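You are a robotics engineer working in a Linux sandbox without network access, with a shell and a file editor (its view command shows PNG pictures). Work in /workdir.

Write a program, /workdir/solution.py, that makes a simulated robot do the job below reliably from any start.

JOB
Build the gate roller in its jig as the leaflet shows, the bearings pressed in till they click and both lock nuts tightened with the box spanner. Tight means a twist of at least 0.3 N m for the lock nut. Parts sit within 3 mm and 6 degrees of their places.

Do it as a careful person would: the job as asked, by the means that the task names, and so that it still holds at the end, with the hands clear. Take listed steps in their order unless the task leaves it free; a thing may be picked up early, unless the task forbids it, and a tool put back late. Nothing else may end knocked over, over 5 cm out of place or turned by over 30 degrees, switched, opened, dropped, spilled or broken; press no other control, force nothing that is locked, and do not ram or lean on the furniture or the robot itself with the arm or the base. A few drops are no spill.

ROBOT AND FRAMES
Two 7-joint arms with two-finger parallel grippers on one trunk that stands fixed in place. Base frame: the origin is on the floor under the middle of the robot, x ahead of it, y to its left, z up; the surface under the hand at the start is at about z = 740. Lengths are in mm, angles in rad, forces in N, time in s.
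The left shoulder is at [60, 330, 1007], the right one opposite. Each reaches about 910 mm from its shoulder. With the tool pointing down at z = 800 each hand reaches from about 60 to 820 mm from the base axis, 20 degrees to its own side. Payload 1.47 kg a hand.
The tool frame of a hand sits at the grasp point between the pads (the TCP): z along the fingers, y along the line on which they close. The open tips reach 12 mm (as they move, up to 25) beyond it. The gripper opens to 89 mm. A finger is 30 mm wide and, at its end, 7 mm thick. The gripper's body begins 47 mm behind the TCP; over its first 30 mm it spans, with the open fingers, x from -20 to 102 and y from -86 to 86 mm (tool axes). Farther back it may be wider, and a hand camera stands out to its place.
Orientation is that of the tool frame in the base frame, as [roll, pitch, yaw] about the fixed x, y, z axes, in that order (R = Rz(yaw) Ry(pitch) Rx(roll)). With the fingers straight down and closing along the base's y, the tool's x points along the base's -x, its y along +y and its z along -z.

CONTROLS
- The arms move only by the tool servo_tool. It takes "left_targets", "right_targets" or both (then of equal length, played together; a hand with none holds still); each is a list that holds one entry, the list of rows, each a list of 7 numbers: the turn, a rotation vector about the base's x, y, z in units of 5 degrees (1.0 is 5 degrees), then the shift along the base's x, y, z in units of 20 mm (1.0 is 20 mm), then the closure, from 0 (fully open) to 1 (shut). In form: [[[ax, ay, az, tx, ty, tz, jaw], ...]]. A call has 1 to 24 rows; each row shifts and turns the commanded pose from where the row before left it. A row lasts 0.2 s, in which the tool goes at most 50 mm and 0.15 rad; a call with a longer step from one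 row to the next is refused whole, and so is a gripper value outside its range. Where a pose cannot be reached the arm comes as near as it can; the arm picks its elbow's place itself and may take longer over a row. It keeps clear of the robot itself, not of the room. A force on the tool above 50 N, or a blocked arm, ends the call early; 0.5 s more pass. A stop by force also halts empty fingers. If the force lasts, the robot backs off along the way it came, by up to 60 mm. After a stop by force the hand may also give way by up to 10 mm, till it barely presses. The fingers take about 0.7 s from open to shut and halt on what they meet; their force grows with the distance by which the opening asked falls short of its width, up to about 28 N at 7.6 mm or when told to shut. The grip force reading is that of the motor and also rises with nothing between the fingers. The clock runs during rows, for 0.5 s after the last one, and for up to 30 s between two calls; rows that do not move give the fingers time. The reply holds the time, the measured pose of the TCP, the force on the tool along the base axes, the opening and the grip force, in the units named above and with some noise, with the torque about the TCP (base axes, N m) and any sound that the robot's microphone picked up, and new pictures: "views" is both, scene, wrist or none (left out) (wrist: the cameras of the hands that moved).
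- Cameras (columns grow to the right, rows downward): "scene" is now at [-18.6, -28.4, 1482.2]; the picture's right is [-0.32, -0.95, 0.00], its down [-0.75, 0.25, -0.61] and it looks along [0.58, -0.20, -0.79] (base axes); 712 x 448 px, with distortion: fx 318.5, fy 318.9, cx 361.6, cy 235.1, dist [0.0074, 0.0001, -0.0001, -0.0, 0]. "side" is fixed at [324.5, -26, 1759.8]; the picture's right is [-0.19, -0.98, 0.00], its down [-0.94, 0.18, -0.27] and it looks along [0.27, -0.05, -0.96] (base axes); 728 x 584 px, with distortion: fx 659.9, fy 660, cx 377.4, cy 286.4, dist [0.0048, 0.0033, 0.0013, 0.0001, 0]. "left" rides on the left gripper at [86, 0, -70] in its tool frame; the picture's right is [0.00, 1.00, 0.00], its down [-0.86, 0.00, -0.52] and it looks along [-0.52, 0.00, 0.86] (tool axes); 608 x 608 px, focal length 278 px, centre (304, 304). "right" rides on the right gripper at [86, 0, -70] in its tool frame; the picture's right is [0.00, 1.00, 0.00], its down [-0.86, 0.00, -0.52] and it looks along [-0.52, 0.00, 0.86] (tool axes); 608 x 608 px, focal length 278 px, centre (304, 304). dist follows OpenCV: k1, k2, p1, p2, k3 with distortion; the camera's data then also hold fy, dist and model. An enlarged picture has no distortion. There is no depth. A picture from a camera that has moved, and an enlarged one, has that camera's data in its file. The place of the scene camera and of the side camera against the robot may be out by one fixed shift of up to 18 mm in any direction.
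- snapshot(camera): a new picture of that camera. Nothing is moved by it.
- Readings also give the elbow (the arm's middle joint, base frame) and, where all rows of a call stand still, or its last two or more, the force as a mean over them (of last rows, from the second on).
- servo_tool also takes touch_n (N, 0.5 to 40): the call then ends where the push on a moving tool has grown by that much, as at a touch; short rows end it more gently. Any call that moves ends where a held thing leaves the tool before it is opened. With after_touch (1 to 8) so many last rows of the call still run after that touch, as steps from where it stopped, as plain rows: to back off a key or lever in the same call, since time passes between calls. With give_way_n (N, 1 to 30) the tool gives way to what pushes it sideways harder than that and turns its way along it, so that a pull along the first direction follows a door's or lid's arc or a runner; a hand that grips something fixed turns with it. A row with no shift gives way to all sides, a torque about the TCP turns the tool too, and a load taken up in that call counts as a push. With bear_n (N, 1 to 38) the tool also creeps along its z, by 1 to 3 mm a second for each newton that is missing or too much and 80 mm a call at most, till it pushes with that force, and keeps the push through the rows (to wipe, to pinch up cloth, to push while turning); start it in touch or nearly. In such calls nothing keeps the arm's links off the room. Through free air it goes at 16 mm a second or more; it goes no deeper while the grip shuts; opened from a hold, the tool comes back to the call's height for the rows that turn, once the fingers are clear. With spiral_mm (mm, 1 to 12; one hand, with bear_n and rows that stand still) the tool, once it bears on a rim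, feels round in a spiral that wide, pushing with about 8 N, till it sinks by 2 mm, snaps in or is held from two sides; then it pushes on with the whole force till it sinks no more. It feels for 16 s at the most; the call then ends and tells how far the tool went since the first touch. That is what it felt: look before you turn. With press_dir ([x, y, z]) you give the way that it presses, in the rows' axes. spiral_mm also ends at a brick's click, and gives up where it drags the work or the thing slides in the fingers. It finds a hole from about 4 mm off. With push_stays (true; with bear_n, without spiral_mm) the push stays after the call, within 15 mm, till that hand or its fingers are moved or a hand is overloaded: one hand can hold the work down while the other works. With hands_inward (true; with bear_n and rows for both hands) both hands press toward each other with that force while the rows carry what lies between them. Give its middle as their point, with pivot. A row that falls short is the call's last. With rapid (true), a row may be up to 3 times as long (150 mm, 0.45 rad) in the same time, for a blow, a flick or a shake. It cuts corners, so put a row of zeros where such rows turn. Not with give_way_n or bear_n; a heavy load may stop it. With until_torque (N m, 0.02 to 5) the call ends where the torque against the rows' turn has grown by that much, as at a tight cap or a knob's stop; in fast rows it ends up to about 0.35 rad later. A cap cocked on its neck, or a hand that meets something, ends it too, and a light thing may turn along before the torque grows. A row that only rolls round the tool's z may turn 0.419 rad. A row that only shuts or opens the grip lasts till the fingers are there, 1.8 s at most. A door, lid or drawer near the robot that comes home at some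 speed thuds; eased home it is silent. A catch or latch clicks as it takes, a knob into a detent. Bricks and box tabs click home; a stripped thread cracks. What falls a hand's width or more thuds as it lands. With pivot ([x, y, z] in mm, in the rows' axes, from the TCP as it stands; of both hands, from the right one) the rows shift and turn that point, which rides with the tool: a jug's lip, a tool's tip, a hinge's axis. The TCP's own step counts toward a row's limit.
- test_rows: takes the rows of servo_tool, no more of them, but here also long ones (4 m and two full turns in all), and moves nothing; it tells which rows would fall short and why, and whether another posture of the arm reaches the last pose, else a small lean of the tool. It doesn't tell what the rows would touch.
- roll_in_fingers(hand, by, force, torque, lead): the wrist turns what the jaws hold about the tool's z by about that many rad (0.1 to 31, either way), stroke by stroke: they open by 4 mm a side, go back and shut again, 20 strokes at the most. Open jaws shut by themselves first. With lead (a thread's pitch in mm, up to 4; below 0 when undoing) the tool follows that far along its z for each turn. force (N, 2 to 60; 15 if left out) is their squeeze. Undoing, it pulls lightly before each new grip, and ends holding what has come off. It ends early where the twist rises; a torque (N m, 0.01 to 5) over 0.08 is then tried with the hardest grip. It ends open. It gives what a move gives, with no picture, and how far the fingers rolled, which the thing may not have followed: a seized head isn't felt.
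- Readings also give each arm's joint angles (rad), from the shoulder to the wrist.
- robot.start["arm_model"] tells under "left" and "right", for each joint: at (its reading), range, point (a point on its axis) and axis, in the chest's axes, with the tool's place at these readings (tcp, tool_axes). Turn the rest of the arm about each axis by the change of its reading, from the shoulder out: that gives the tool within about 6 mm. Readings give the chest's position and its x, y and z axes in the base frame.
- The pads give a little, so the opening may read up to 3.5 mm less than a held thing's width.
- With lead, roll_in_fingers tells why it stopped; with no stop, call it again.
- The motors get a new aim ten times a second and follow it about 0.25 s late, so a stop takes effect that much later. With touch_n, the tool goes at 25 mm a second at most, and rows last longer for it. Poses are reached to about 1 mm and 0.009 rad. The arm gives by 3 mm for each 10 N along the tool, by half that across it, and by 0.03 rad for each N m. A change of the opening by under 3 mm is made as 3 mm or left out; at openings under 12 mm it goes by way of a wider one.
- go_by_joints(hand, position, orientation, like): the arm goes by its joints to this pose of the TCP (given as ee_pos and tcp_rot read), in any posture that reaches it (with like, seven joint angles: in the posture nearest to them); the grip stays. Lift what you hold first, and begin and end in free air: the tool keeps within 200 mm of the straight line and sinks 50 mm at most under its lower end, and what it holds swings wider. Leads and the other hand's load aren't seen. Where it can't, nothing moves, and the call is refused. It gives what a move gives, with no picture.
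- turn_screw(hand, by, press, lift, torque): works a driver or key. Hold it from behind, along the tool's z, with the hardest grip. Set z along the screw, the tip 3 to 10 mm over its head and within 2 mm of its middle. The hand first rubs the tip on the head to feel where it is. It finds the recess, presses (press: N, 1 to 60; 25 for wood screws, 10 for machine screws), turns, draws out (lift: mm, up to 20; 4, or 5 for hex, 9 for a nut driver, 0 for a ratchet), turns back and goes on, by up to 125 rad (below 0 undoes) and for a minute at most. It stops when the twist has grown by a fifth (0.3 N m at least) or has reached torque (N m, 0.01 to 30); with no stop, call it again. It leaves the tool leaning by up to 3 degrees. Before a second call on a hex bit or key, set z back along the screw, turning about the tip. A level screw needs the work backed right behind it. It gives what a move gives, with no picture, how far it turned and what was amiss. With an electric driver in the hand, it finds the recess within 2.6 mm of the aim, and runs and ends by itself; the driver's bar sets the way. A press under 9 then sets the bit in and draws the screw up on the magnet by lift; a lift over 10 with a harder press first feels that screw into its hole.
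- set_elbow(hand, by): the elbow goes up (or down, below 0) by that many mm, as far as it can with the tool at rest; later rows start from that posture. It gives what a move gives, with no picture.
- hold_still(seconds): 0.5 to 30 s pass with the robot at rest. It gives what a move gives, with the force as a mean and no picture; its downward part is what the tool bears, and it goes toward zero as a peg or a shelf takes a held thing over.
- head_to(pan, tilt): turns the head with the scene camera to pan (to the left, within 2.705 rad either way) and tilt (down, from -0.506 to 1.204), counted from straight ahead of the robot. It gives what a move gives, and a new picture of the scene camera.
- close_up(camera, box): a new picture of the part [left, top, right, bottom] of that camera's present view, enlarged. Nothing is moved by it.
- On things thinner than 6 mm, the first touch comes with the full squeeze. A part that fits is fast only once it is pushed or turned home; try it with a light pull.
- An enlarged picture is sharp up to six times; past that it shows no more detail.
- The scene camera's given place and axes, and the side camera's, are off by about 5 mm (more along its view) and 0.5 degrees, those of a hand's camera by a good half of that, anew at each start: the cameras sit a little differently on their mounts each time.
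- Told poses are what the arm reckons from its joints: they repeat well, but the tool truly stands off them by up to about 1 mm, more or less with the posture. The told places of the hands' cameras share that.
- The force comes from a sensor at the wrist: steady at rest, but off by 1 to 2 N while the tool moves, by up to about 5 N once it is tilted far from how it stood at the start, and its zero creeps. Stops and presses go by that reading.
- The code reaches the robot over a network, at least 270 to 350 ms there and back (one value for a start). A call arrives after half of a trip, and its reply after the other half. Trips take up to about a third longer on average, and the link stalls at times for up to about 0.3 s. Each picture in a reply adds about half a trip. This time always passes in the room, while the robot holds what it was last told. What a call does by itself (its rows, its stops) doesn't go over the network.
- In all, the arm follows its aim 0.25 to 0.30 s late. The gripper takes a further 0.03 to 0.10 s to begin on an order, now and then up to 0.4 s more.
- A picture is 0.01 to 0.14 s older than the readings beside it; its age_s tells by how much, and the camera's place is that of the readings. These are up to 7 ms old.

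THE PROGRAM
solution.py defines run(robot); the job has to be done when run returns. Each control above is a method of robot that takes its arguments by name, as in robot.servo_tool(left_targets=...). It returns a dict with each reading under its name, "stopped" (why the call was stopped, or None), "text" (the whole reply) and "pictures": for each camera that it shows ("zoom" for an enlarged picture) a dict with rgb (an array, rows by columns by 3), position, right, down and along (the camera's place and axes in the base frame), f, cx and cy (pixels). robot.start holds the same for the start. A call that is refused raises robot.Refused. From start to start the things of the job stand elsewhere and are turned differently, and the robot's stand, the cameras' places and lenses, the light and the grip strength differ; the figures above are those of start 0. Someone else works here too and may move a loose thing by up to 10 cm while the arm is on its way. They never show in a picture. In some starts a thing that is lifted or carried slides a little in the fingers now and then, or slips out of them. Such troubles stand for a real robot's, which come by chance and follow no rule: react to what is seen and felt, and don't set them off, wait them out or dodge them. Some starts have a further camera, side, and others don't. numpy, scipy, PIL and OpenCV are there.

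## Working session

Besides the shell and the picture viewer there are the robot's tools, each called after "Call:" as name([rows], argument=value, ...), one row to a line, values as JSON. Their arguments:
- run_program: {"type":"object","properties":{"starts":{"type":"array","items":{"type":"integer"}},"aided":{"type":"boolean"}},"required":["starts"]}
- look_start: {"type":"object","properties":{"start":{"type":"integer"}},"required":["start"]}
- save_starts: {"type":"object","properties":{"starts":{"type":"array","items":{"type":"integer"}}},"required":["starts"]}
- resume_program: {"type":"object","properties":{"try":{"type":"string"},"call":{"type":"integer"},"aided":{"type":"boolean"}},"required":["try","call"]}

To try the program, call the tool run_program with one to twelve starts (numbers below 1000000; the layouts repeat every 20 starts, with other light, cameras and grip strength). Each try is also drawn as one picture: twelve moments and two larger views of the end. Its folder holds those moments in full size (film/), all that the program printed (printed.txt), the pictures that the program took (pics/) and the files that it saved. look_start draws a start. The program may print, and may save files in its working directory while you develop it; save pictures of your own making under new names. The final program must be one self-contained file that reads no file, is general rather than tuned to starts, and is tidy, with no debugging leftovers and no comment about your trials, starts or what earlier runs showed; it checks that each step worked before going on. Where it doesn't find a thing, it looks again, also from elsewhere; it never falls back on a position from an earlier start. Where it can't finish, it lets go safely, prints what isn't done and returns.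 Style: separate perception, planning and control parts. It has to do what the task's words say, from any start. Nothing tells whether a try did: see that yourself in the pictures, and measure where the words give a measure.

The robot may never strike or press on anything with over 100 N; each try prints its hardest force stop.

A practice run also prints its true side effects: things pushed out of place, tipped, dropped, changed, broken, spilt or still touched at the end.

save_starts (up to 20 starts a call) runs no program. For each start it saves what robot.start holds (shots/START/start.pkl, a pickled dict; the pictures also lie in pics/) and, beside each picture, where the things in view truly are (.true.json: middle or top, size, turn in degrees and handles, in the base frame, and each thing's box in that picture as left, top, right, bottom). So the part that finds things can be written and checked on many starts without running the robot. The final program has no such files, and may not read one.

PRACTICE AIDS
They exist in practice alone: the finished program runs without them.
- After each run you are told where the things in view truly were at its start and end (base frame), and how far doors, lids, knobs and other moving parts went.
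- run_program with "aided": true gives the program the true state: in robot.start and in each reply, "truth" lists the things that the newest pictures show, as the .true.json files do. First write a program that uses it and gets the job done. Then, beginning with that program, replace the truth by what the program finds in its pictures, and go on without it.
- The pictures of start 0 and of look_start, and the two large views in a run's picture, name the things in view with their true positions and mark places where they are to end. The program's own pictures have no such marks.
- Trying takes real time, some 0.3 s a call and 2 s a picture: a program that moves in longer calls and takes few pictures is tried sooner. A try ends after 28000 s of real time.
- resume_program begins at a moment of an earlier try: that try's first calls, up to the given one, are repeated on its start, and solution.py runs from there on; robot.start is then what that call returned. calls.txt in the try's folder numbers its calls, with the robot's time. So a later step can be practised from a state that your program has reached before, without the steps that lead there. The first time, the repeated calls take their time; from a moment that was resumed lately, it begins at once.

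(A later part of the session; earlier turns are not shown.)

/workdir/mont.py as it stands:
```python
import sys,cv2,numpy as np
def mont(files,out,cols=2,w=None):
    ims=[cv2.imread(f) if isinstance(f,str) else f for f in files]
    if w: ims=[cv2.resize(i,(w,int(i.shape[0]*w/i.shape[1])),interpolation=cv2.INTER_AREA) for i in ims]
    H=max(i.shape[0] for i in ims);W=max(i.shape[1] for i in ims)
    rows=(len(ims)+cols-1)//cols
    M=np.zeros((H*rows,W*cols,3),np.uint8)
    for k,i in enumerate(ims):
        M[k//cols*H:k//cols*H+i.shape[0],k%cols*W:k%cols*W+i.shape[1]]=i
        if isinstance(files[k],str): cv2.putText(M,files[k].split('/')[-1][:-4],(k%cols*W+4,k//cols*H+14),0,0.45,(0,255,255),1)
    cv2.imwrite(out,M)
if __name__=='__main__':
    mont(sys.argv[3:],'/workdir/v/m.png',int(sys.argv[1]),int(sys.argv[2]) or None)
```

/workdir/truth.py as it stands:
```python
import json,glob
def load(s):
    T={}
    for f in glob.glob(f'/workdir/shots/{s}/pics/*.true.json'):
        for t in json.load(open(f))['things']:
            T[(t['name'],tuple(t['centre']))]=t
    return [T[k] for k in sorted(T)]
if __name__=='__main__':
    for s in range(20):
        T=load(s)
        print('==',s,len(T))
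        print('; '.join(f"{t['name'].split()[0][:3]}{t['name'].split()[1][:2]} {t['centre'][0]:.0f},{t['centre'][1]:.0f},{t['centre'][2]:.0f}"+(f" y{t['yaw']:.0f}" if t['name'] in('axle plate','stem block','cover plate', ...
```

```bash
cd /workdir && cat src/f_cell.py src/g_hands.py src/h_job.py
```

```text
SIGNS = {"left": 1, "right": -1}
PARKED = {side: Pose([430, sign * 420, 1000], tool_axes(0)) for side, sign in SIGNS.items()}
ELBOW_UP = [0, -0.3, 0, 2.2, 0, 1.2, 0]
# The left hand's survey of the bench as x, y, z, yaw and lean; the right hand's is its mirror image.
SURVEY = ((470, 420, 950, 0, 0), (690, 400, 950, 0, 0.45), (690, 110, 950, 0, 0.45), (600, 230, 930, 0, 0),
          (500, 120, 930, -2.3, 0), (500, 120, 930, -0.2, 0), (500, 120, 930, 1.8, 0))


class Cell:
    """Both arms and the scene; one arm works at a time."""

    def __init__(self, robot):
        self.arms = {side: Arm(robot, side) for side in SIGNS}
        self.scene = Scene()

    def unfold(self):
        for side in ("right", "left"):
            self.arms[side].call("go_by_joints", hand=side, position=PARKED[side].p.tolist(),
                                 orientation=[np.pi, 0, 0], like=ELBOW_UP)

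    def travel(self, arm, goal):
        arm.move(*route(self.scene, arm.side, arm.pose, goal, arm.opening, arm.load), goal)

    def use(self, side):
        """An arm, with the other one parked out of its way."""
        for arm in self.arms.values():
            if arm.side != side and not arm.is_at(PARKED[arm.side], 30, 0.3):
                self.travel(arm, PARKED[arm.side])
        return self.arms.get(side)


class Lookout:
    """Carries the cameras to where they can see, and keeps the scene up to date."""

    def __init__(self, cell):
        self.cell, self.scene = cell, cell.scene

    @property
    def leaflet(self):
        return self.scene.fixtures.get(LEAFLET)

    def sweep(self, side):
        arm, views = self.cell.use(side), []
        for x, y, z, yaw, lean in SURVEY:
            self.cell.travel(arm, Pose([x, y * SIGNS[side], z], tool_axes(yaw * SIGNS[side], lean)))
            views.append(arm.view())
        return views

    def first_survey(self):
        views = []
        for side, arm in self.cell.arms.items():
            own = self.sweep(side)
            arm.optics.wood = wood_colour(own)
            arm.optics.mount, mismatch = calibrate_mount(own)
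            say(side, HAND_CAMERA.R @ arm.optics.mount.p, mismatch)
            views += own
        self.scene.fixtures = find_fixtures(views)
        self.scene.loose = find_parts(views, self.scene.things(), self.leaflet)
        for t in self.scene.things(): say(t)

    def look_at(self, arm, point, height, radius, sides=(0,)):
        views = []
        for aside in sides:
            pose = look_pose(self.scene, arm.side, point, height, aside)
            if pose is not None:
                self.cell.travel(arm, pose)
                views.append(arm.close_up(point, radius))
        return views

    def look_round(self, point):
        """Adds to the scene what lies near a point and is not in it yet."""
        point = np.array([point[0], point[1], BENCH_Z])
        views = self.look_at(self.cell.use(nearest_side(point)), point, 250, 200, (-70, 70))
        new = find_parts(views, self.scene.things(), self.leaflet, point[:2], (170, 170))
        say('round', new)
        self.scene.loose[:0] = new

    def look_everywhere(self):
        views = [view for side in SIGNS for view in self.sweep(side)]
        self.scene.loose = []
        self.scene.loose = find_parts(views, self.scene.things(), self.leaflet)
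        say('everywhere', self.scene.loose)

    def measure_board(self, kind, guess):
        views = self.look_at(self.cell.use(nearest_side(guess.p)), guess.p, 215, kind.radius, (-50, 50))
        self.scene.fixtures[kind] = fit_board(kind, views, guess)
        say(self.scene.fixtures[kind])
        return self.scene.fixtures[kind]

    def inspect(self, guess):
        """Takes a close look at a loose thing. What it shows takes the guess's place in the scene."""
        kind, near = guess.kind, guess.pose.p
        kinds = (PLATE, COVER) if kind in (PLATE, COVER) else (kind,)
        views = self.look_at(self.cell.use(nearest_side(near)), near, 200 if PLATE in kinds else 165, min(kind.radius, 75) + 16,
                             (-50, 50) if kind in (PLATE, COVER, NUT) else (0,))
        thing = max(filter(None, (measure(each, views, near, self.leaflet) for each in kinds)), key=lambda t: t.score, default=None)
        say('inspect', guess, thing)
        self.scene.loose.remove(guess)
        if thing is None or any(other.kind is thing.kind and np.linalg.norm(other.pose.p - thing.pose.p) < 7 for other in self.scene.built):
            return None
        self.scene.loose.insert(0, thing)
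        return thing

    def locate(self, kind):
        """A loose part of a kind, freshly measured: where it was, else round about there, else anywhere."""
        def guesses():
            return sorted((thing for thing in self.scene.loose if thing.kind.marks is kind.marks), key=lambda t: t.kind is not kind)

        def first_true(things):
            return next((thing for thing in map(self.inspect, things) if thing is not None and thing.kind is kind), None)

        for is_last_round in (False, True):
            for guess in guesses():
                thing = self.inspect(guess)
                if thing is None and not is_last_round:
                    known = guesses()
                    self.look_round(guess.pose.p)
                    thing = first_true([each for each in guesses() if each not in known])
                if thing is not None and thing.kind is kind:
                    return thing
            if not is_last_round:
                self.look_everywhere()
        raise Trouble(f"no {kind.name} is to be found")


class Handler:
    """Takes things, carries them and slides them into seats."""

    def __init__(self, cell):
        self.cell, self.scene = cell, cell.scene

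    def pick(self, thing, grip):
        arm = self.cell.use(grip.side)
        arm.open_to(grip.opening)
        self.cell.travel(arm, thing.pose * grip.tool.raised(30))
        seen = follow(thing, [arm.close_up(thing.pose.p, min(thing.kind.radius, 75) + 10)], (1.3, 1.3, 0, 0, 0, 0))
        say('hover', seen.score, seen.pose.p - thing.pose.p)
        if seen.score < 0.3:
            raise Trouble(f"the {thing.kind.name} is no longer where it was")
        thing.pose = seen.pose
        taking = thing.pose * grip.tool
        arm.settle(thing.pose * grip.tool.raised(30), within=0.6)
        arm.feel((thing.pose * grip.tool.raised(12), 3.0), (taking, 1.5), (taking, 1.5), touch=5)
        say('down', arm.pose.p - taking.p)
        if not arm.is_at(taking, 2.5, 0.03):
            raise Trouble(f"something is in the way at the {thing.kind.name}")
        arm.open_to(0)
        say('shut', arm.opening, arm.force)
        if not arm.is_shut_on(grip.handle.width):
            arm.open_to(grip.opening)
            raise Trouble(f"the fingers missed the {thing.kind.name}")
        arm.grip, arm.load = grip, Thing(thing.kind, arm.pose.inverse() * thing.pose)
        self.scene.loose.remove(thing)
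        if arm.feel((arm.pose.raised(HOVER), 4.0), touch=11):
            self.let_go(arm, 0.0)
            raise Trouble(f"the {thing.kind.name} did not come along")
        return arm

    def see_load(self, arm):
        """Measures how the load sits in the fingers."""
        held = arm.held
        if not arm.is_shut_on(arm.grip.handle.width):
            raise Trouble(f"the {held.kind.name} has slipped")
        marks, margin = ([[45, 0, 0], [-45, 0, 0], [0, 0, -104]], 14) if held.kind is SPANNER else ([0, 0, 0], min(held.kind.radius, 75) + 10)
        view = arm.close_up(held.pose(marks), margin)
        seen = follow(held, [view], (1.0, 1.0, 0.6, 0.02, 0.02, 0.015), (3.0, 3.0, 3.0, 0.1, 0.1, 0.03))
        new = view.tool.inverse() * seen.pose
        say('in hand', seen.score, new.p, new.p - arm.load.pose.p, turn_between(arm.load.pose.R, new.R), arm.opening)
        if seen.score < SURE:
            raise Trouble(f"the {held.kind.name} does not sit in the fingers as it should")
        arm.load.pose = new

    def take_aim(self, arm, seat, goal):
        """Measures the seat's anchor with the very camera, held the same way, that measures the load."""
        over = (goal * arm.load.pose.inverse()).raised(seat.depth - seat.short + AIMING_HEIGHT)
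        marks = seat.anchor.pose(seat.edges.points[::4])
        self.cell.travel(arm, sight_pose(self.scene, arm.side, over, arm.opening, arm.load, marks))
        is_long = np.ptp(marks, axis=0).max() > 30
        fit = fit_edges([arm.close_up(marks, 9)], seat.edges, seat.anchor.pose, (1.3, 1.3, 0, 0, 0, 0.008 * is_long))
        say('aim', fit.score(), fit.pose.p - seat.anchor.pose.p)
        if fit.score() < 0.3:
            raise Trouble(f"the place for the {seat.kind.name} does not show")
        goal, seat.anchor.pose = fit.pose * seat.anchor.pose.inverse() * goal, fit.pose
        return goal

    def slide_in(self, arm, seat, goal):
        """Brings the load down to its goal in a seat; gives how far short of it the load has stopped."""
        if seat.edges is not None:
            goal = self.take_aim(arm, seat, goal)
        depth = seat.depth - seat.short
        self.cell.travel(arm, (goal * arm.load.pose.inverse()).raised(depth + AIMING_HEIGHT))
        self.see_load(arm)
        home = goal * arm.load.pose.inverse()
        arm.move(home.raised(depth + 4), home.raised(depth + 4), pace=6.0)
        arm.settle(home.raised(depth + 4))

        def gap():
            return arm.pose.p[2] - home.p[2]

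        for touch in (6, 9, 9, 12):
            arm.feel(*((home.raised(height), pace) for height, pace in ((depth - 4, 1.0), (3, 3.0), (-2, 1.0))
                       if -2 <= height < gap()), touch=touch)
            say('slide', arm.pose.p - home.p, depth, arm.force)
            if gap() < 2.0 or not arm.is_shut_on(arm.grip.handle.width):
                break
            if touch > 6 and gap() > depth - 3:
                arm.rest(3, bear_n=8, spiral_mm=3, press_dir=[0, 0, -1])
                say('spiral', arm.pose.p - home.p, arm.force)
                home = Pose([*arm.pose.p[:2], home.p[2]], home.R)
        return gap()

    def let_go(self, arm, rise):
        """Opens the fingers and draws them up; the load becomes a loose thing again."""
        thing = arm.held
        arm.open_to(arm.grip.handle.width + 6)
        arm.grip = arm.load = None
        self.scene.loose.insert(0, thing)
        arm.move(drawn_in(arm.side, arm.pose.raised(rise)), pace=10.0)
        return thing

    def put(self, arm, seat, goal):
        gap = self.slide_in(arm, seat, goal)
        if gap > max(2.5, seat.depth - seat.short - 3):
            raise Trouble(f"the {seat.kind.name} does not go into its place")
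        return self.let_go(arm, max(seat.depth - seat.short, 10) + AIMING_HEIGHT - gap)

    def resting_place(self, thing):
        spot = free_spot(self.scene, thing, self.scene.fixtures[JIG].pose.p)
        return Seat(thing.kind, None, Pose(spot), 4.0, 0.0)

    def set_aside(self, arm):
        """Sets the load down on a bare part of the bench."""
        seat = self.resting_place(arm.held)
        home = min((goal * arm.load.pose.inverse() for goal in same_poses(seat.pose, 0)), key=lambda pose: awkwardness(arm.side, pose))
        self.cell.travel(arm, home.raised(20))
        arm.feel((home.raised(-2), 1.5), touch=6)
        self.let_go(arm, HOVER)

    def recover(self):
        """After a step has failed: both hands end free and empty."""
        for arm in self.cell.arms.values():
            if arm.load is not None and arm.opening < 3.0:
                lost, arm.grip, arm.load = arm.held, None, None
                self.scene.loose.insert(0, Thing(lost.kind, Pose([*lost.pose.p[:2], BENCH_Z + lost.kind.height], lost.pose.R)))
            if not arm.is_at(PARKED[arm.side], 30, 0.3):
                arm.feel((drawn_in(arm.side, arm.pose.raised(30)), 5.0), touch=14)
            if arm.load is not None:
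                self.set_aside(arm)


# =============================================================================
# The job
# =============================================================================

ATTEMPTS = 9
PRESS_LEAN, PRESS_OPENING, MOST_PRESS = 0.35, 13.0, 46.0
LEFT_FOR_SPANNER = 2.2
TIGHTENING_TORQUE = 0.55


class Job:
    def __init__(self, robot):
        self.cell = Cell(robot)
        self.scene, self.lookout, self.handler = self.cell.scene, Lookout(self.cell), Handler(self.cell)
        self.setbacks = (Trouble, robot.Refused)

    def persist(self, step, *arguments):
        """Repeats a step until it gives a result, freeing the hands after each setback."""
        for _ in range(ATTEMPTS):
            try:
                result = step(*arguments)
                if result:
                    return result
            except self.setbacks as setback:
                print(f"Setback: {setback}")
                say('SETBACK', setback)
                self.free_hands()
        raise Trouble("it did not work in several attempts")

    def free_hands(self):
        for _ in range(3):
            try:
                return self.handler.recover()
            except self.setbacks as setback:
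                print(f"Setback: {setback}")
                say('SETBACK', setback)

    def sides_for(self, thing):
        return sorted(SIGNS, key=lambda side: side != nearest_side(thing.pose.p))

    # ----- parts

    def bring(self, thing, seat):
        """Puts a thing into a seat, or, if no one grip does that, on the bench where it is easier to take."""
        grip = choose_grip(self.scene, thing, seat, self.sides_for(thing), lambda grip: grip.is_square or thing.kind is not NUT)
        if grip is None:
            seat = self.handler.resting_place(thing)
            grip = choose_grip(self.scene, thing, seat, self.sides_for(thing))
        say(grip, seat.anchor is None)
        if grip is None:
            raise Trouble(f"there is no way to take the {thing.kind.name}")
        arm = self.handler.pick(thing, grip)
        if thing.kind is NUT and seat.anchor is not None:
            self.start_nut(arm, seat, grip.goal)
        else:
            self.handler.put(arm, seat, grip.goal)

    def build_in(self, seat):
        """One move toward a filled seat; gives the part once it is seen to sit there."""
        thing = self.lookout.locate(seat.kind)
        height = seat.height_of(thing)
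        say('height', height)
        if height is not None and height > LEFT_FOR_SPANNER + 1.5 and seat.kind is NUT:
            self.run_nut_down(thing, height)
        elif height is not None and abs(height) < {NUT: LEFT_FOR_SPANNER + 1.5, BEARING: 10.0}.get(seat.kind, 2.5):
            if seat.kind is BEARING:
                self.press_bearing(seat, thing)
            self.scene.loose.remove(thing)
            self.scene.built.append(Thing(thing.kind, Pose.level([*thing.pose.p[:2], seat.pose.p[2]], thing.pose.yaw)))
            return self.scene.built[-1]
        else:
            self.bring(thing, seat)
        return None

    def press_bearing(self, seat, bearing):
        """Presses with the corners of the leaning finger tips, one each side of the axle, so that none bears on the wheel."""
        arm = self.cell.use(nearest_side(bearing.pose.p))
        axes = tool_axes(bearing_from_shoulder(arm.side, bearing.pose.p), PRESS_LEAN)
        home = Pose([*bearing.pose.p[:2], seat.pose.p[2]] - axes @ [-FINGER_HALF_WIDTH, 0, tip_reach(PRESS_OPENING)], axes)
        arm.open_to(PRESS_OPENING)
        self.cell.travel(arm, home.raised(34))
        arm.settle(home.raised(34))
        arm.feel((home.raised(5), 2.5), (home.raised(-4), 1.0), touch=4)
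        say('press touch', arm.pose.p - home.p, arm.opening)
        if arm.pose.p[2] - home.p[2] > 12:
            raise Trouble("the fingers do not get down to the bearing")
        unloaded, pushed, clicked = arm.force, np.zeros(3), False
        while not clicked and (arm.force - unloaded)[2] < MOST_PRESS - 3 and pushed[2] > -50:
            step = np.array([*0.25 * (arm.force - unloaded)[:2], -3.0 if (arm.force - unloaded)[2] < 25 else -1.5])
            if arm.nudge(step):
                raise Trouble("the press on the bearing was stopped")
            pushed, clicked = pushed + step, "snap" in arm.heard or "click" in arm.heard
        say('pressed', clicked, arm.force, pushed, arm.pose.p - home.p)
        arm.nudge(-pushed, rows=4)
        clicked = clicked or "snap" in arm.heard
        arm.move(home.raised(38), pace=10.0)
        if not clicked:
            raise Trouble("the bearing did not click")

    # ----- nuts

    def start_nut(self, arm, seat, goal):
        """Sets a nut on its axle and gives it a first turn."""
        if self.handler.slide_in(arm, seat, goal) > 2.0:
            raise Trouble("the nut does not sit on its axle")
        arm.call("roll_in_fingers", hand=arm.side, by=2 * np.pi, force=15, lead=THREAD_PITCH)
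        self.handler.let_go(arm, HOVER)

    def run_nut_down(self, nut, height):
        """Turns a nut on with the fingers, stopping well before it bears on the cover."""
        arm = self.cell.use(nearest_side(nut.pose.p))
        hold = Pose([0, 0, tip_reach(17) - 8.0], tool_axes(0))
        taking = min((pose * hold for pose in same_poses(Pose.level(nut.pose.p, nut.pose.yaw), NUT.period)),
                     key=lambda pose: awkwardness(arm.side, pose))
        arm.open_to(26)
        self.cell.travel(arm, taking.raised(18))
        arm.settle(taking.raised(18))
        if arm.feel((taking, 2.0), (taking, 2.0), touch=5):
            raise Trouble("the fingers do not get round the nut")
        angle = 2 * np.pi * (height - LEFT_FOR_SPANNER) / THREAD_PITCH
        arm.call("roll_in_fingers", hand=arm.side, by=min(angle, 25.0), force=15, lead=THREAD_PITCH)
        arm.move(arm.pose.raised(HOVER), pace=10.0)

    def tighten(self, arm, seat, nut):
        """Strokes of the held spanner until the nut is tight."""
        for stroke in range(5):
            self.engage(arm, seat, nut, 2.2)
            zero = arm.torque[2]
            sweep = wrist_turn(arm.side, arm.pose) + 2.7
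            stopped = arm.nudge(spin=-sweep, rows=int(sweep / 0.07), until_torque=0.15)
            say('stroke', stopped, arm.torque, arm.force, arm.pose)
            done = False
            if stopped:
                for i in range(60):
                    arm.nudge(spin=-0.02)
                    say(arm.torque[2] - zero, arm.pose, arm.opening, arm.force)
                    if abs(arm.torque[2] - zero) > TIGHTENING_TORQUE:
                        done = True
                        break
            for i in range(20):
                if abs(arm.torque[2] - zero) < 0.05:
                    break
                arm.nudge(spin=0.02)
                say('back', arm.torque[2] - zero, arm.pose)
            arm.feel((arm.pose.raised(28), 4.0), touch=12)
            if done:
                return

    def engage(self, arm, seat, nut, wrist):
        foot = seat.pose.raised(SPANNER.height - NUT.height + 1.0)
        def facing(goals):
            return min(goals, key=lambda goal: abs(wrist_turn(arm.side, goal * arm.load.pose.inverse()) - wrist))
        over = (facing(same_poses(foot, 0)) * arm.load.pose.inverse()).raised(12 + AIMING_HEIGHT)
        self.cell.travel(arm, sight_pose(self.scene, arm.side, over, arm.opening, arm.load, nut.pose(NUT.edges.points[::8])))
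        seen = measure(NUT, [arm.close_up(nut.pose.p, 22)], nut.pose.p)
        say('nut', seen, seat.height_of(seen))
        for off in (np.pi / 6, 0):
            socket = Seat(SPANNER, None, Pose.level([*seen.pose.p[:2], foot.p[2]], seen.pose.yaw + off), 12.0, NUT.period)
            gap = self.handler.slide_in(arm, socket, facing(same_poses(socket.pose, NUT.period)))
            say('engage', off, gap)
            if gap < 3:
                return
            arm.move(arm.pose.raised(18))

    def do(self):
        self.cell.unfold()
        self.lookout.first_survey()
        jig = self.lookout.measure_board(JIG, self.scene.fixtures[JIG].pose)
        plate = self.persist(self.build_in, Seat(PLATE, jig, Pose([0, 0, JIG_FLOOR + 5]), 8.0, 2 * np.pi, JIG.edges))
        seats = seats_on(plate)
        parts = []
        for seat in seats:
            parts.append(self.persist(self.build_in, seat))
            save_state(self.cell, str(len(parts)))
        self.finish(seats[-2:], parts[-2:])

    def finish(self, seats, nuts):
        spanner = self.lookout.locate(SPANNER)
        place = Seat(SPANNER, None, spanner.pose, PEG_HEIGHT, 2 * np.pi)
        arm = self.handler.pick(spanner, choose_grip(self.scene, spanner, place, ["left"]))
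        for seat, nut in zip(seats, nuts):
            self.tighten(arm, seat, nut)
        self.handler.put(arm, place, place.pose)
        self.cell.use(None)


def run(robot):
    Job(robot).do()
```

```bash
cd /workdir && cat dev/log.py dev/ld.py last.sh build.sh; tail -n 30 runs/013_start29/log.txt | cut -c1-420
```

```text
import pickle, time
np.set_printoptions(precision=2,suppress=True,linewidth=200)
LOG=[]; TAG=['']; NC=[0]; VERB=[False]
_vinit=View.__init__
def _vi(self,picture,mount,opening):
    _vinit(self,picture,mount,opening)
    d={k:v for k,v in picture.items() if k!='rgb'}
    d['jpg']=cv2.imencode('.jpg',self.rgb[...,::-1],[cv2.IMWRITE_JPEG_QUALITY,97,cv2.IMWRITE_JPEG_SAMPLING_FACTOR,cv2.IMWRITE_JPEG_SAMPLING_FACTOR_444])[1]
    d['mount']=(mount.mount.p,mount.mount.R); d['wood']=mount.wood; d['oid']=id(mount); d['tag']=TAG[0]; d['opening']=opening; self.n=len(LOG); LOG.append(1); NC[0]+=1
    with open('views.pkl','ab') as f: pickle.dump(d,f)
View.__init__=_vi
Thing.__repr__=lambda t:f"<{t.kind.name} {t.pose.p} y{np.degrees(t.pose.yaw):.1f} t{np.degrees(t.pose.tilt):.1f} s{t.score:.2f}>"
Pose.__repr__=lambda t:f"<{t.p} y{np.degrees(t.yaw):.1f} t{np.degrees(t.tilt):.1f}>"
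Grip.__repr__=lambda g:f"<grip {g.side} w{g.handle.width} {g.tool} c{g.cost:.2f} goal {g.goal}>"
LF=open('log.txt','a')
def say(*a): print(f'[c{NC[0]} v{len(LOG)-1}]',*[round(x,2) if isinstance(x,float) else x for x in a],flush=True,file=LF)
_call=Arm.call
def _c(self,control,**k):
    r=_call(self,control,**k); NC[0]+=1
    known=('time','stopped','text','pictures','truth')
    extra={a:b for a,b in self.reading.items() if a not in known and not a.startswith(('left_','right_','chest','head','left joints','right joints','stopped'))}
    if r or extra or VERB[0]: say('  >',control,{a:b for a,b in k.items() if 'targets' not in a},r and r.split('; the commanded')[0],extra or '',self.pose,self.force,self.torque,self.opening)
    return r
Arm.call=_c
_fe=fit_edges
def fit_edges(views,edges,pose,doubt,cue=None,starts=80):
    f=_fe(views,edges,pose,doubt,cue,starts); return f
def _logged(name):
    fn=globals()[name]
    def plain(x):
        if isinstance(x,View): return ('V',x.n)
        if isinstance(x,Thing): return ('T',x.kind.name,x.pose.p,x.pose.R,x.score)
        if isinstance(x,Fit): return ('T',PLATE.name,x.pose.p,x.pose.R,x.score())
        if isinstance(x,Pose): return ('P',x.p,x.R)
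        if isinstance(x,Kind): return ('K',x.name)
        if isinstance(x,list): return [plain(y) for y in x]
        return x
    def w(*a,**k):
        r=fn(*a,**k)
        with open('fits.pkl','ab') as f: pickle.dump((name,plain(list(a)),{x:plain(y) for x,y in k.items()},plain(r)),f)
        return r
    globals()[name]=w
for _n in ('measure','follow'): _logged(_n)
KINDS={k.name:k for k in (SPACER,BEARING,WHEEL,NUT,BLOCK,COVER,PLATE,SPANNER,JIG,RACK,NUT_STAND,LEAFLET)}
def save_state(F,name):
    F.arms['left'].rest(); T=lambda t:t and (t.kind.name,t.pose.p,t.pose.R,t.score)
    pickle.dump(dict(f=[T(t) for t in F.scene.fixtures.values()],l=[T(t) for t in F.scene.loose],b=[T(t) for t in F.scene.built],nc=NC[0],
        a={s:(a.optics.mount.p,a.optics.mount.R,a.optics.wood,a.jaw,T(a.load)) for s,a in F.arms.items()}),open(f'state_{name}.pkl','wb'))
    say('STATE',name)
def load_state(F,path):
    d=pickle.load(open(path,'rb')); T=lambda t:t and Thing(KINDS[t[0]],Pose(t[1],t[2]),t[3])
    F.scene.fixtures={KINDS[t[0]]:T(t) for t in d['f']}; F.scene.loose=[T(t) for t in d['l']]; F.scene.built=[T(t) for t in d['b']]; NC[0]=d['nc']
    for s,(p,R,w,j,l) in d['a'].items(): a=F.arms[s]; a.optics.mount=Pose(p,R); a.optics.wood=w; a.jaw=j; a.load=T(l)
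import glob,pickle,sys,os
exec(''.join(open(f).read() for f in sorted(glob.glob('/workdir/src/*.py'))))
np.set_printoptions(precision=2,suppress=True,linewidth=200)
sys.path.insert(0,'/workdir')
from mont import mont
import truth
def rundir(n): return sorted(glob.glob(f'/workdir/runs/{int(n):03d}_*'))[0] if not os.path.isdir(str(n)) else n
def views(run,which=None):
    out=[]; O={}
    def OP(d):
        o=O.setdefault(d.get('oid',len(out)),Optics()); o.mount=Pose(*d['mount']); o.wood=d.get('wood',o.wood); return o
    with open(rundir(run)+'/views.pkl','rb') as f:
        while True:
            try: d=pickle.load(f)
            except EOFError: break
            if which is not None and len(out) not in which: OP(d); out.append(None); continue
            d['rgb']=cv2.imdecode(d['jpg'],1)[...,::-1]; v=View(d,OP(d),d.get('opening',88.8)); v.tag=d['tag']; v.n=len(out); out.append(v)
    return out
def show(ims,cols=3,w=None,out='/workdir/v/m.png'): mont([np.ascontiguousarray(i[...,::-1]) for i in ims],out,cols,w)
def grid(pl,g=10,gain=1.5):
    im=np.clip(pl.rgb*float(gain),0,255).astype(np.uint8)
    for k in range(-30,31):
        x=int(round(pl.middle[0]+k*g/pl.step)); y=int(round(pl.middle[1]+k*g/pl.step))
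        if 0<=x<im.shape[1]: im[::4,x]=(0,255,255) if k else (255,0,0)
        if 0<=y<im.shape[0]: im[y,::4]=(0,255,255) if k else (255,0,0)
    return im

def draw(v,edges,pose,im=None,col=(0,255,255),gain=1.4):
    if im is None: im=np.clip(v.rgb*gain,0,255).astype(np.uint8)
    for p in v.project(pose(edges.points)):
        if abs(p).max()<2000: cv2.circle(im,tuple(np.round(p*16).astype(int).tolist()),16,col,-1,cv2.LINE_AA,4)
    return im
def survey(s,run='006'):
    d=f'/workdir/runs/{run}_start{s}'; V=views(d); T,M=pickle.load(open(d+'/truth.pkl','rb'))
    for k,side in enumerate(('left','right')):
        o=Optics(Pose(*M[side]),wood_colour(V[7*k:7*k+7]))
        for v in V:
            if 7*k<=v.n<7*k+7 or np.allclose(v.optics.mount.p,o.mount.p): v.optics=o
    return V,T
class Plan(Grid):
    def __init__(s,v,f,h,st): Grid.__init__(s,f,h,st); s.rgb=s.redraw(v,v.rgb)
#!/bin/bash
cat $(ls -d /workdir/runs/* | tail -1)/log.txt | cut -c1-${1:-220}
#!/bin/bash
cd /workdir; cat src/*.py "$@" > solution.py; python3 -m py_compile solution.py && wc -l solution.py
[c386 v83]   > servo_tool {} None {'left hand out of reach, approached as far as the arm can': 'row 2 (row 2: joint 7 at its end (1 is at the shoulder); short by 4.0 mm and 0.14 rad)'} <[578.2  42.3 897.7] y117.4 t0.7> [ 0.1  1.2 -0.1] [-0.21  0.03  0.  ] 26.2
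[c387 v83]   > servo_tool {} None {'left hand out of reach, approached as far as the arm can': 'row 1 (row 1: joint 7 at its end (1 is at the shoulder); short by 4.0 mm and 0.14 rad)'} <[578.2  42.3 897.7] y117.4 t0.7> [ 0.3  1.1 -0.2] [-0.2   0.07  0.  ] 26.2
[c388 v83]   > servo_tool {} None {'left hand out of reach, approached as far as the arm can': 'row 1 (row 1: joint 7 at its end (1 is at the shoulder); short by 4.0 mm and 0.14 rad)'} <[578.3  42.3 897.7] y117.4 t0.7> [ 0.3  1.  -0.4] [-0.19  0.08  0.  ] 26.2
[c388 v83] SETBACK the left arm does not reach [504.  35. 915.]
[c389 v83]   > servo_tool {'touch_n': 14} None {'left hand out of reach, approached as far as the arm can': 'row 5 (row 5: joint 7 at its end (1 is at the shoulder); short by 7.0 mm and 0.017 rad)'} <[579.6  45.  916.3] y117.9 t0.7> [ 0.4  1.  -0.1] [-0.18  0.09  0.  ] 26.2
[c390 v83]   > servo_tool {} None {'left hand out of reach, approached as far as the arm can': 'row 2 (row 2: joint 7 at its end (1 is at the shoulder); short by 4.0 mm and 0.14 rad)'} <[579.5  44.8 916.1] y117.9 t0.7> [0.2 0.9 0. ] [-0.17  0.04  0.01] 26.2
[c391 v83]   > servo_tool {} None {'left hand out of reach, approached as far as the arm can': 'row 1 (row 1: joint 7 at its end (1 is at the shoulder); short by 4.0 mm and 0.14 rad)'} <[579.5  44.8 916.1] y117.9 t0.7> [ 0.3  1.  -0.2] [-0.19  0.06  0.  ] 26.2
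[c392 v83]   > servo_tool {} None {'left hand out of reach, approached as far as the arm can': 'row 1 (row 1: joint 7 at its end (1 is at the shoulder); short by 4.0 mm and 0.14 rad)'} <[579.5  44.8 916.1] y117.9 t0.7> [ 0.3  0.9 -0.3] [-0.17  0.06  0.  ] 26.2
[c392 v83] SETBACK the left arm does not reach [504.  35. 915.]
[c393 v83]   > servo_tool {'touch_n': 14} None {'left hand out of reach, approached as far as the arm can': 'row 4 (row 4: joint 7 at its end (1 is at the shoulder); short by 6.0 mm and 0.0 rad)'} <[579.6  46.1 930.6] y118.3 t0.4> [ 0.2  0.6 -0.3] [-0.13  0.04  0.01] 26.2
[c394 v83]   > servo_tool {} None {'left hand out of reach, approached as far as the arm can': 'row 2 (row 2: joint 7 at its end (1 is at the shoulder); short by 4.0 mm and 0.14 rad)'} <[579.7  46.1 930.8] y118.3 t0.4> [ 0.2  1.1 -0.1] [-0.19  0.06  0.  ] 26.2
[c395 v83]   > servo_tool {} None {'left hand out of reach, approached as far as the arm can': 'row 1 (row 1: joint 7 at its end (1 is at the shoulder); short by 4.0 mm and 0.14 rad)'} <[579.7  46.1 930.9] y118.3 t0.4> [ 0.1  1.1 -0.2] [-0.2   0.03  0.  ] 26.2
[c396 v83]   > servo_tool {} None {'left hand out of reach, approached as far as the arm can': 'row 1 (row 1: joint 7 at its end (1 is at the shoulder); short by 4.0 mm and 0.14 rad)'} <[579.7  46.1 930.9] y118.3 t0.4> [ 0.4  1.  -0.4] [-0.18  0.08  0.  ] 26.2
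[c396 v83] SETBACK the left arm does not reach [504.  35. 915.]
[c397 v83]   > servo_tool {'touch_n': 14} None {'left hand out of reach, approached as far as the arm can': 'row 4 (row 4: joint 7 at its end (1 is at the shoulder); short by 7.0 mm and 0.0 rad)'} <[580.1  47.2 944.5] y118.3 t0.4> [ 0.1  0.9 -0.4] [-0.17  0.04  0.  ] 26.2
[c398 v83]   > servo_tool {} None {'left hand out of reach, approached as far as the arm can': 'row 2 (row 2: joint 7 at its end (1 is at the shoulder); short by 4.0 mm and 0.14 rad)'} <[580.1  47.2 944.4] y118.4 t0.4> [ 0.1  1.2 -0.5] [-0.21  0.04  0.  ] 26.2
[c399 v83]   > servo_tool {} None {'left hand out of reach, approached as far as the arm can': 'row 1 (row 1: joint 7 at its end (1 is at the shoulder); short by 4.0 mm and 0.14 rad)'} <[580.1  47.2 944.4] y118.4 t0.4> [ 0.2  0.9 -0.3] [-0.17  0.06  0.  ] 26.2
[c400 v83]   > servo_tool {} None {'left hand out of reach, approached as far as the arm can': 'row 1 (row 1: joint 7 at its end (1 is at the shoulder); short by 4.0 mm and 0.14 rad)'} <[580.1  47.2 944.4] y118.4 t0.4> [ 0.1  0.8 -0.2] [-0.16  0.04  0.  ] 26.2
[c400 v83] SETBACK the left arm does not reach [504.  35. 915.]
[c401 v83]   > servo_tool {'touch_n': 14} None {'left hand out of reach, approached as far as the arm can': 'row 3 (row 3: joint 7 at its end (1 is at the shoulder); short by 4.0 mm and 0.0 rad)'} <[580.7  48.3 955.5] y118.9 t0.4> [ 0.1  1.2 -0.3] [-0.22  0.04  0.  ] 26.2
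[c402 v83]   > servo_tool {} None {'left hand out of reach, approached as far as the arm can': 'row 2 (row 2: joint 7 at its end (1 is at the shoulder); short by 4.0 mm and 0.122 rad)'} <[580.7  48.3 955.3] y118.9 t0.4> [ 0.1  1.4 -0.1] [-0.25  0.03  0.  ] 26.2
[c403 v83]   > servo_tool {} None {'left hand out of reach, approached as far as the arm can': 'row 1 (row 1: joint 7 at its end (1 is at the shoulder); short by 5.0 mm and 0.14 rad)'} <[580.7  48.3 955.3] y118.9 t0.4> [ 0.3  0.9 -0.2] [-0.18  0.05  0.  ] 26.2
[c404 v83]   > servo_tool {} None {'left hand out of reach, approached as far as the arm can': 'row 1 (row 1: joint 7 at its end (1 is at the shoulder); short by 5.0 mm and 0.14 rad)'} <[580.7  48.3 955.3] y118.9 t0.4> [ 0.   1.2 -0.2] [-0.21  0.02  0.  ] 26.2
[c404 v83] SETBACK the left arm does not reach [504.  35. 915.]
[c405 v83]   > servo_tool {'touch_n': 14} None {'left hand out of reach, approached as far as the arm can': 'row 3 (row 3: joint 7 at its end (1 is at the shoulder); short by 6.0 mm and 0.0 rad)'} <[580.4  49.8 964.2] y119.3 t0.6> [ 0.1  1.1 -0.3] [-0.19  0.03  0.  ] 26.2
[c406 v83]   > servo_tool {} None {'left hand out of reach, approached as far as the arm can': 'row 2 (row 2: joint 7 at its end (1 is at the shoulder); short by 5.0 mm and 0.122 rad)'} <[580.4  49.9 964.2] y119.3 t0.5> [ 0.1  1.1 -0.4] [-0.2   0.03  0.  ] 26.2
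[c407 v83]   > servo_tool {} None {'left hand out of reach, approached as far as the arm can': 'row 1 (row 1: joint 7 at its end (1 is at the shoulder); short by 5.0 mm and 0.14 rad)'} <[580.4  49.9 964.2] y119.3 t0.5> [ 0.2  1.  -0.2] [-0.19  0.05  0.  ] 26.2
[c408 v83]   > servo_tool {} None {'left hand out of reach, approached as far as the arm can': 'row 1 (row 1: joint 7 at its end (1 is at the shoulder); short by 5.0 mm and 0.14 rad)'} <[580.4  49.9 964.2] y119.3 t0.5> [0.3 1.  0. ] [-0.19  0.05  0.  ] 26.2
[c408 v83] SETBACK the left arm does not reach [504.  35. 915.]
[c409 v83]   > servo_tool {'touch_n': 14} None {'left hand out of reach, approached as far as the arm can': 'row 3 (row 3: joint 7 at its end (1 is at the shoulder); short by 6.0 mm and 0.0 rad)'} <[580.9  51.7 973.8] y119.8 t0.4> [-0.4  0.9  0. ] [-0.16 -0.04  0.01] 26.2
```

```bash
cd /workdir && grep -v "joint 7" runs/013_start29/log.txt | sed -n '/STATE 10/,$p' | head -40 | cut -c1-460; grep -n "roll_in" runs/013_start29/calls.txt; tail -n +355 runs/013_start29/calls.txt | head -30 | cut -c1-200
```

```text
[c346 v76] STATE 10
[c350 v78] inspect <lock nut [ 720.8 -200.   764. ] y0.0 t0.0 s0.80> <lock nut [ 720.68 -199.7   769.84] y-0.0 t0.5 s0.88>
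[c350 v78] height None
[c350 v78] <grip right w17 <[ 0.   0.  16.2] y0.0 t0.0> c0.01 goal <[595.22  43.29 822.54] y29.9 t0.0>> False
[c353 v79] hover 0.9 [ 0.1  -0.05 -0.  ]
[c355 v79] down [ 0.05 -0.01  0.47]
[c356 v79] shut 16.7 [-0.2  0.5 -1.2]
[c359 v80] aim 0.95 [0.08 1.12 0.  ]
[c361 v81] in hand 0.87 [-0.55 -0.15 16.35] [-0.46 -0.28 -0.42] [-0.01  0.    0.  ] 16.7
[c367 v81] slide [0.47 0.36 0.31] 2.2 [-2.1 -0.5  1.5]
[c368 v81]   > roll_in_fingers {'hand': 'right', 'by': 6.283185307179586, 'force': 15, 'lead': 1.5} None {'fingers rolled': 6.283, 'strokes': 4} <[594.3  44.8 837.5] y29.7 t0.8> [-0.5  0.5 -1.2] [-0.07 -0.05  0.01] 26.2
[c375 v83] inspect <lock nut [593.52  44.69 821.16] y29.9 t0.6 s1.00> <lock nut [595.22  43.32 820.46] y30.0 t0.7 s0.83>
[c375 v83] height 7.72
[c379 v83]   > roll_in_fingers {'hand': 'left', 'by': np.float64(23.13160121824328), 'force': 15, 'lead': 1.5} None {'fingers rolled': 18.85, 'strokes': 7} <[595.5  43.4 831.9] y149.8 t0.9> [0.2 1.1 0.1] [-0.2   0.06  0.  ] 26.2
[c384 v83] SETBACK the left arm does not reach [504.  35. 915.]
[c388 v83] SETBACK the left arm does not reach [504.  35. 915.]
[c392 v83] SETBACK the left arm does not reach [504.  35. 915.]
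[c396 v83] SETBACK the left arm does not reach [504.  35. 915.]
[c400 v83] SETBACK the left arm does not reach [504.  35. 915.]
[c404 v83] SETBACK the left arm does not reach [504.  35. 915.]
[c408 v83] SETBACK the left arm does not reach [504.  35. 915.]
368:368 808.3 s roll_in_fingers
379:379 890.5 s roll_in_fingers
355 759.3 s servo_tool
356 760.6 s servo_tool
357 762.9 s servo_tool
358 766.4 s servo_tool
359 766.7 s close_up
360 768.9 s servo_tool
361 769.2 s close_up
362 771.0 s servo_tool
363 772.5 s servo_tool
364 774.0 s servo_tool
365 775.4 s servo_tool
366 776.9 s servo_tool
367 781.1 s servo_tool
368 808.3 s roll_in_fingers
369 809.4 s servo_tool
370 810.9 s servo_tool
371 815.3 s servo_tool
372 819.1 s servo_tool
373 819.5 s close_up
374 821.9 s servo_tool
375 822.3 s close_up
376 824.8 s servo_tool
377 826.9 s servo_tool
378 830.0 s servo_tool
379 890.5 s roll_in_fingers
380 892.0 s servo_tool
381 895.0 s servo_tool
382 896.9 s servo_tool
383 898.0 s servo_tool
384 899.1 s servo_tool
```

```bash
cd /workdir && python3 -c "
import pickle
d=pickle.load(open('shots/0/start.pkl','rb'))
print(d.keys())
import pprint
pprint.pprint(d['arm_model']['left'],width=200)
print(d['text'][:1500] if 'text' in d else '')
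"; grep -B12 -A25 "did not click" runs/013_start35/log.txt | cut -c1-260
```

```text
dict_keys(['stopped', 'text', 'time', 'left_ee_pos', 'left_tcp_rot', 'left_wrist_force', 'left_wrist_torque', 'left_width', 'left_grasp_force', 'left_joint angles', 'left_elbow', 'right_ee_pos', 'right_tcp_rot', 'right_wrist_force', 'right_wrist_torque', 'right_width', 'right_grasp_force', 'right_joint angles', 'right_elbow', 'chest position', 'chest axes', 'head pan, tilt', 'pictures', 'arm_model'])
{'at': [0.7929, -0.15097, -0.29356, 2.07886, -0.04677, 1.20812, -2.62253],
 'axis': [[0.0, 0.0, -1.0], [0.7124, 0.7017, 0.0], [0.1055, -0.1072, -0.9886], [0.4812, 0.8755, -0.0435], [-0.8117, 0.4637, 0.3551], [0.4961, 0.8682, 0.0002], [0.0003, -0.0004, 1.0]],
 'point': [[60.0, 330.0, 0.0], [60.0, 330.0, 0.0], [29.1, 361.4, 289.7], [74.8, 336.7, 297.2], [378.4, 167.3, 248.0], [378.4, 167.3, 248.0], [444.4, 129.7, 150.9]],
 'range': [[-3.05433, 3.05433], [-2.02458, 2.05949], [-3.05433, 3.05433], [-0.05236, 3.15905], [-3.05433, 3.05433], [-1.65806, 3.10669], [-3.05433, 3.05433]],
 'slides': [False, False, False, False, False, False, False],
 'tcp': [444.4, 129.7, 1.1],
 'tool_axes': [[-1.0, 0.0001, 0.0003], [0.0001, 1.0, 0.0004], [-0.0003, 0.0004, -1.0]]}
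time: 0.0
left_ee_pos: [444.4, 129.9, 1008.0]
left_tcp_rot: [3.141, 0.0, 3.141]
left_wrist_force: [0.0, 0.0, 0.0]
left_wrist_torque: [0.0, 0.0, 0.0]
left_width: 88.7
left_grasp_force: 0.1
left_joint angles: [0.792, -0.152, -0.293, 2.079, -0.047, 1.208, -2.623]
left_elbow: [75.0, 337.0, 1304.0]
right_ee_pos: [555.2, -288.6, 989.8]
right_tcp_rot: [3.141, 0.002, 3.14]
right_wrist_force: [0.0, 0.0, 0.0]
right_wrist_torque: [0.0, 0.0, 0.0]
right_width: 88.7
right_grasp_force: 0.0
right_joint angles: [1.934, -0.649, -1.527, 1.845, -0.663, 1.377, -2.574]
right_elbow: [171.1, -474.9, 1241.9]
chest position: [-0.0, 0.2, 1006.9]
chest axes: [[1.0, 0.0, 0.0], [0.0, 1.0, 0.0], [0.0, 0.0, 1.0]]
head pan, tilt: [-0.328, 0.911]
[c202 v55] <grip right w30 <[-0.   0.  16.8] y30.0 t0.0> c0.00 goal <[596.46 102.41 798.1 ] y15.1 t0.0>> False
[c205 v56] hover 0.85 [-0.07 -0.09 -0.  ]
[c206 v56] down [ 0.07  0.26 -0.07]
[c207 v56] shut 29.2 [ 0.3 -0.7 -0.1]
[c210 v57] aim 0.94 [-0.34  0.01  0.  ]
[c212 v58] in hand 0.9 [-0.2  -0.07 16.83] [ 0.08 -0.09 -0.1 ] [-0.01  0.    0.  ] 29.2
[c218 v58] slide [-0.51  0.2  -0.02] 26.0 [0.3 2.1 0.7]
[c223 v59] inspect <ball bearing [595.64 102.69 798.07] y15.2 t0.3 s1.00> <ball bearing [595.78 104.12 796.1 ] y-0.0 t0.0 s0.84>
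[c223 v59] height 7.01
[c227 v59]   > servo_tool {'touch_n': 4} stopped in row 14 (left hand): the force on the tool changed by as much as was asked  <[600.8 102.1 825.1] y-23.0 t20.0> [ 0.5 -0.2  0.2] [-0.01  0.07 -0.01] 12.8
[c227 v59] press touch [-0.09  0.14  7.47] 12.8
[c245 v59] pressed False [-1.6  0.5 43.8] [-12.35   5.35 -37.5 ] [-0.59  0.04  5.97]
[c247 v59] SETBACK the bearing did not click
[c250 v60] inspect <ball bearing [595.78 104.12 796.1 ] y-0.0 t0.0 s0.84> <ball bearing [595.56 104.3  795.29] y-0.0 t0.0 s0.82>
[c250 v60] height 6.19
[c255 v60]   > servo_tool {'touch_n': 4} stopped in row 15 (left hand): the force on the tool changed by as much as was asked  <[601.6 102.2 824.4] y-22.5 t19.8> [ 0.2 -0.1  0.1] [-0.01  0.07 -0.01] 12.8
[c255 v60] press touch [0.92 0.05 6.77] 12.8
[c259 v60]   > servo_tool {} None {'heard': 'snap'} <[601.  102.7 817.9] y-22.5 t20.0> [-2.   1.5  9.5] [ 0.06  0.22 -0.01] 12.8
[c259 v60] pressed True [-2.   1.5  9.5] [ -1.75   0.75 -12.  ] [0.32 0.55 0.27]
[c262 v60] STATE 6
[c265 v61] inspect <brass spacer [ 642.4 -228.   749. ] y0.0 t0.0 s0.90> <brass spacer [ 642.06 -228.35  748.8 ] y0.0 t0.0 s0.93>
[c265 v61] height None
[c265 v61] <grip right w22 <[-0.04 -0.01 20.1 ] y15.0 t11.5> c2.50 goal <[596.   192.42 798.1 ] y30.1 t0.0>> False
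[c268 v62] hover 0.84 [ 0.15 -0.23 -0.  ]
[c269 v62] down [-0.16 -0.01  0.31]
[c270 v62] shut 21.2 [ 0.2 -0.6 -0.1]
[c273 v63] aim 0.91 [ 0.65  0.03 -0.  ]
[c275 v64] in hand 0.86 [-4.22 -0.02 20.05] [-0.27  0.15 -0.17] [0. 0. 0.] 21.2
[c277 v64] slide [-0.64  0.75 -0.09] 26.0 [-3.6 -0.3  3.2]
[c282 v65] inspect <brass spacer [596.   193.27 798.01] y30.5 t0.2 s1.00> <brass spacer [595.68 194.36 798.09] y-0.0 t0.0 s0.87>
[c282 v65] height -0.01
[c283 v65] STATE 7
[c286 v66] inspect <brass spacer [840.  -49.6 749. ] y0.0 t0.0 s0.87> <brass spacer [840.32 -50.05 748.95] y0.0 t0.0 s0.94>
[c286 v66] height None
[c286 v66] <grip right w22 <[-6.41 -1.72 21.43] y15.0 t34.4> c5.64 goal <[596.77 102.44 798.1 ] y30.1 t0.0>> False
[c289 v67] hover 0.82 [-0.1   0.06  0.  ]
[c290 v67] down [-0.62 -0.29 -0.18]
[c291 v67] shut 20.4 [ 0.1 -0.7  0.3]
```

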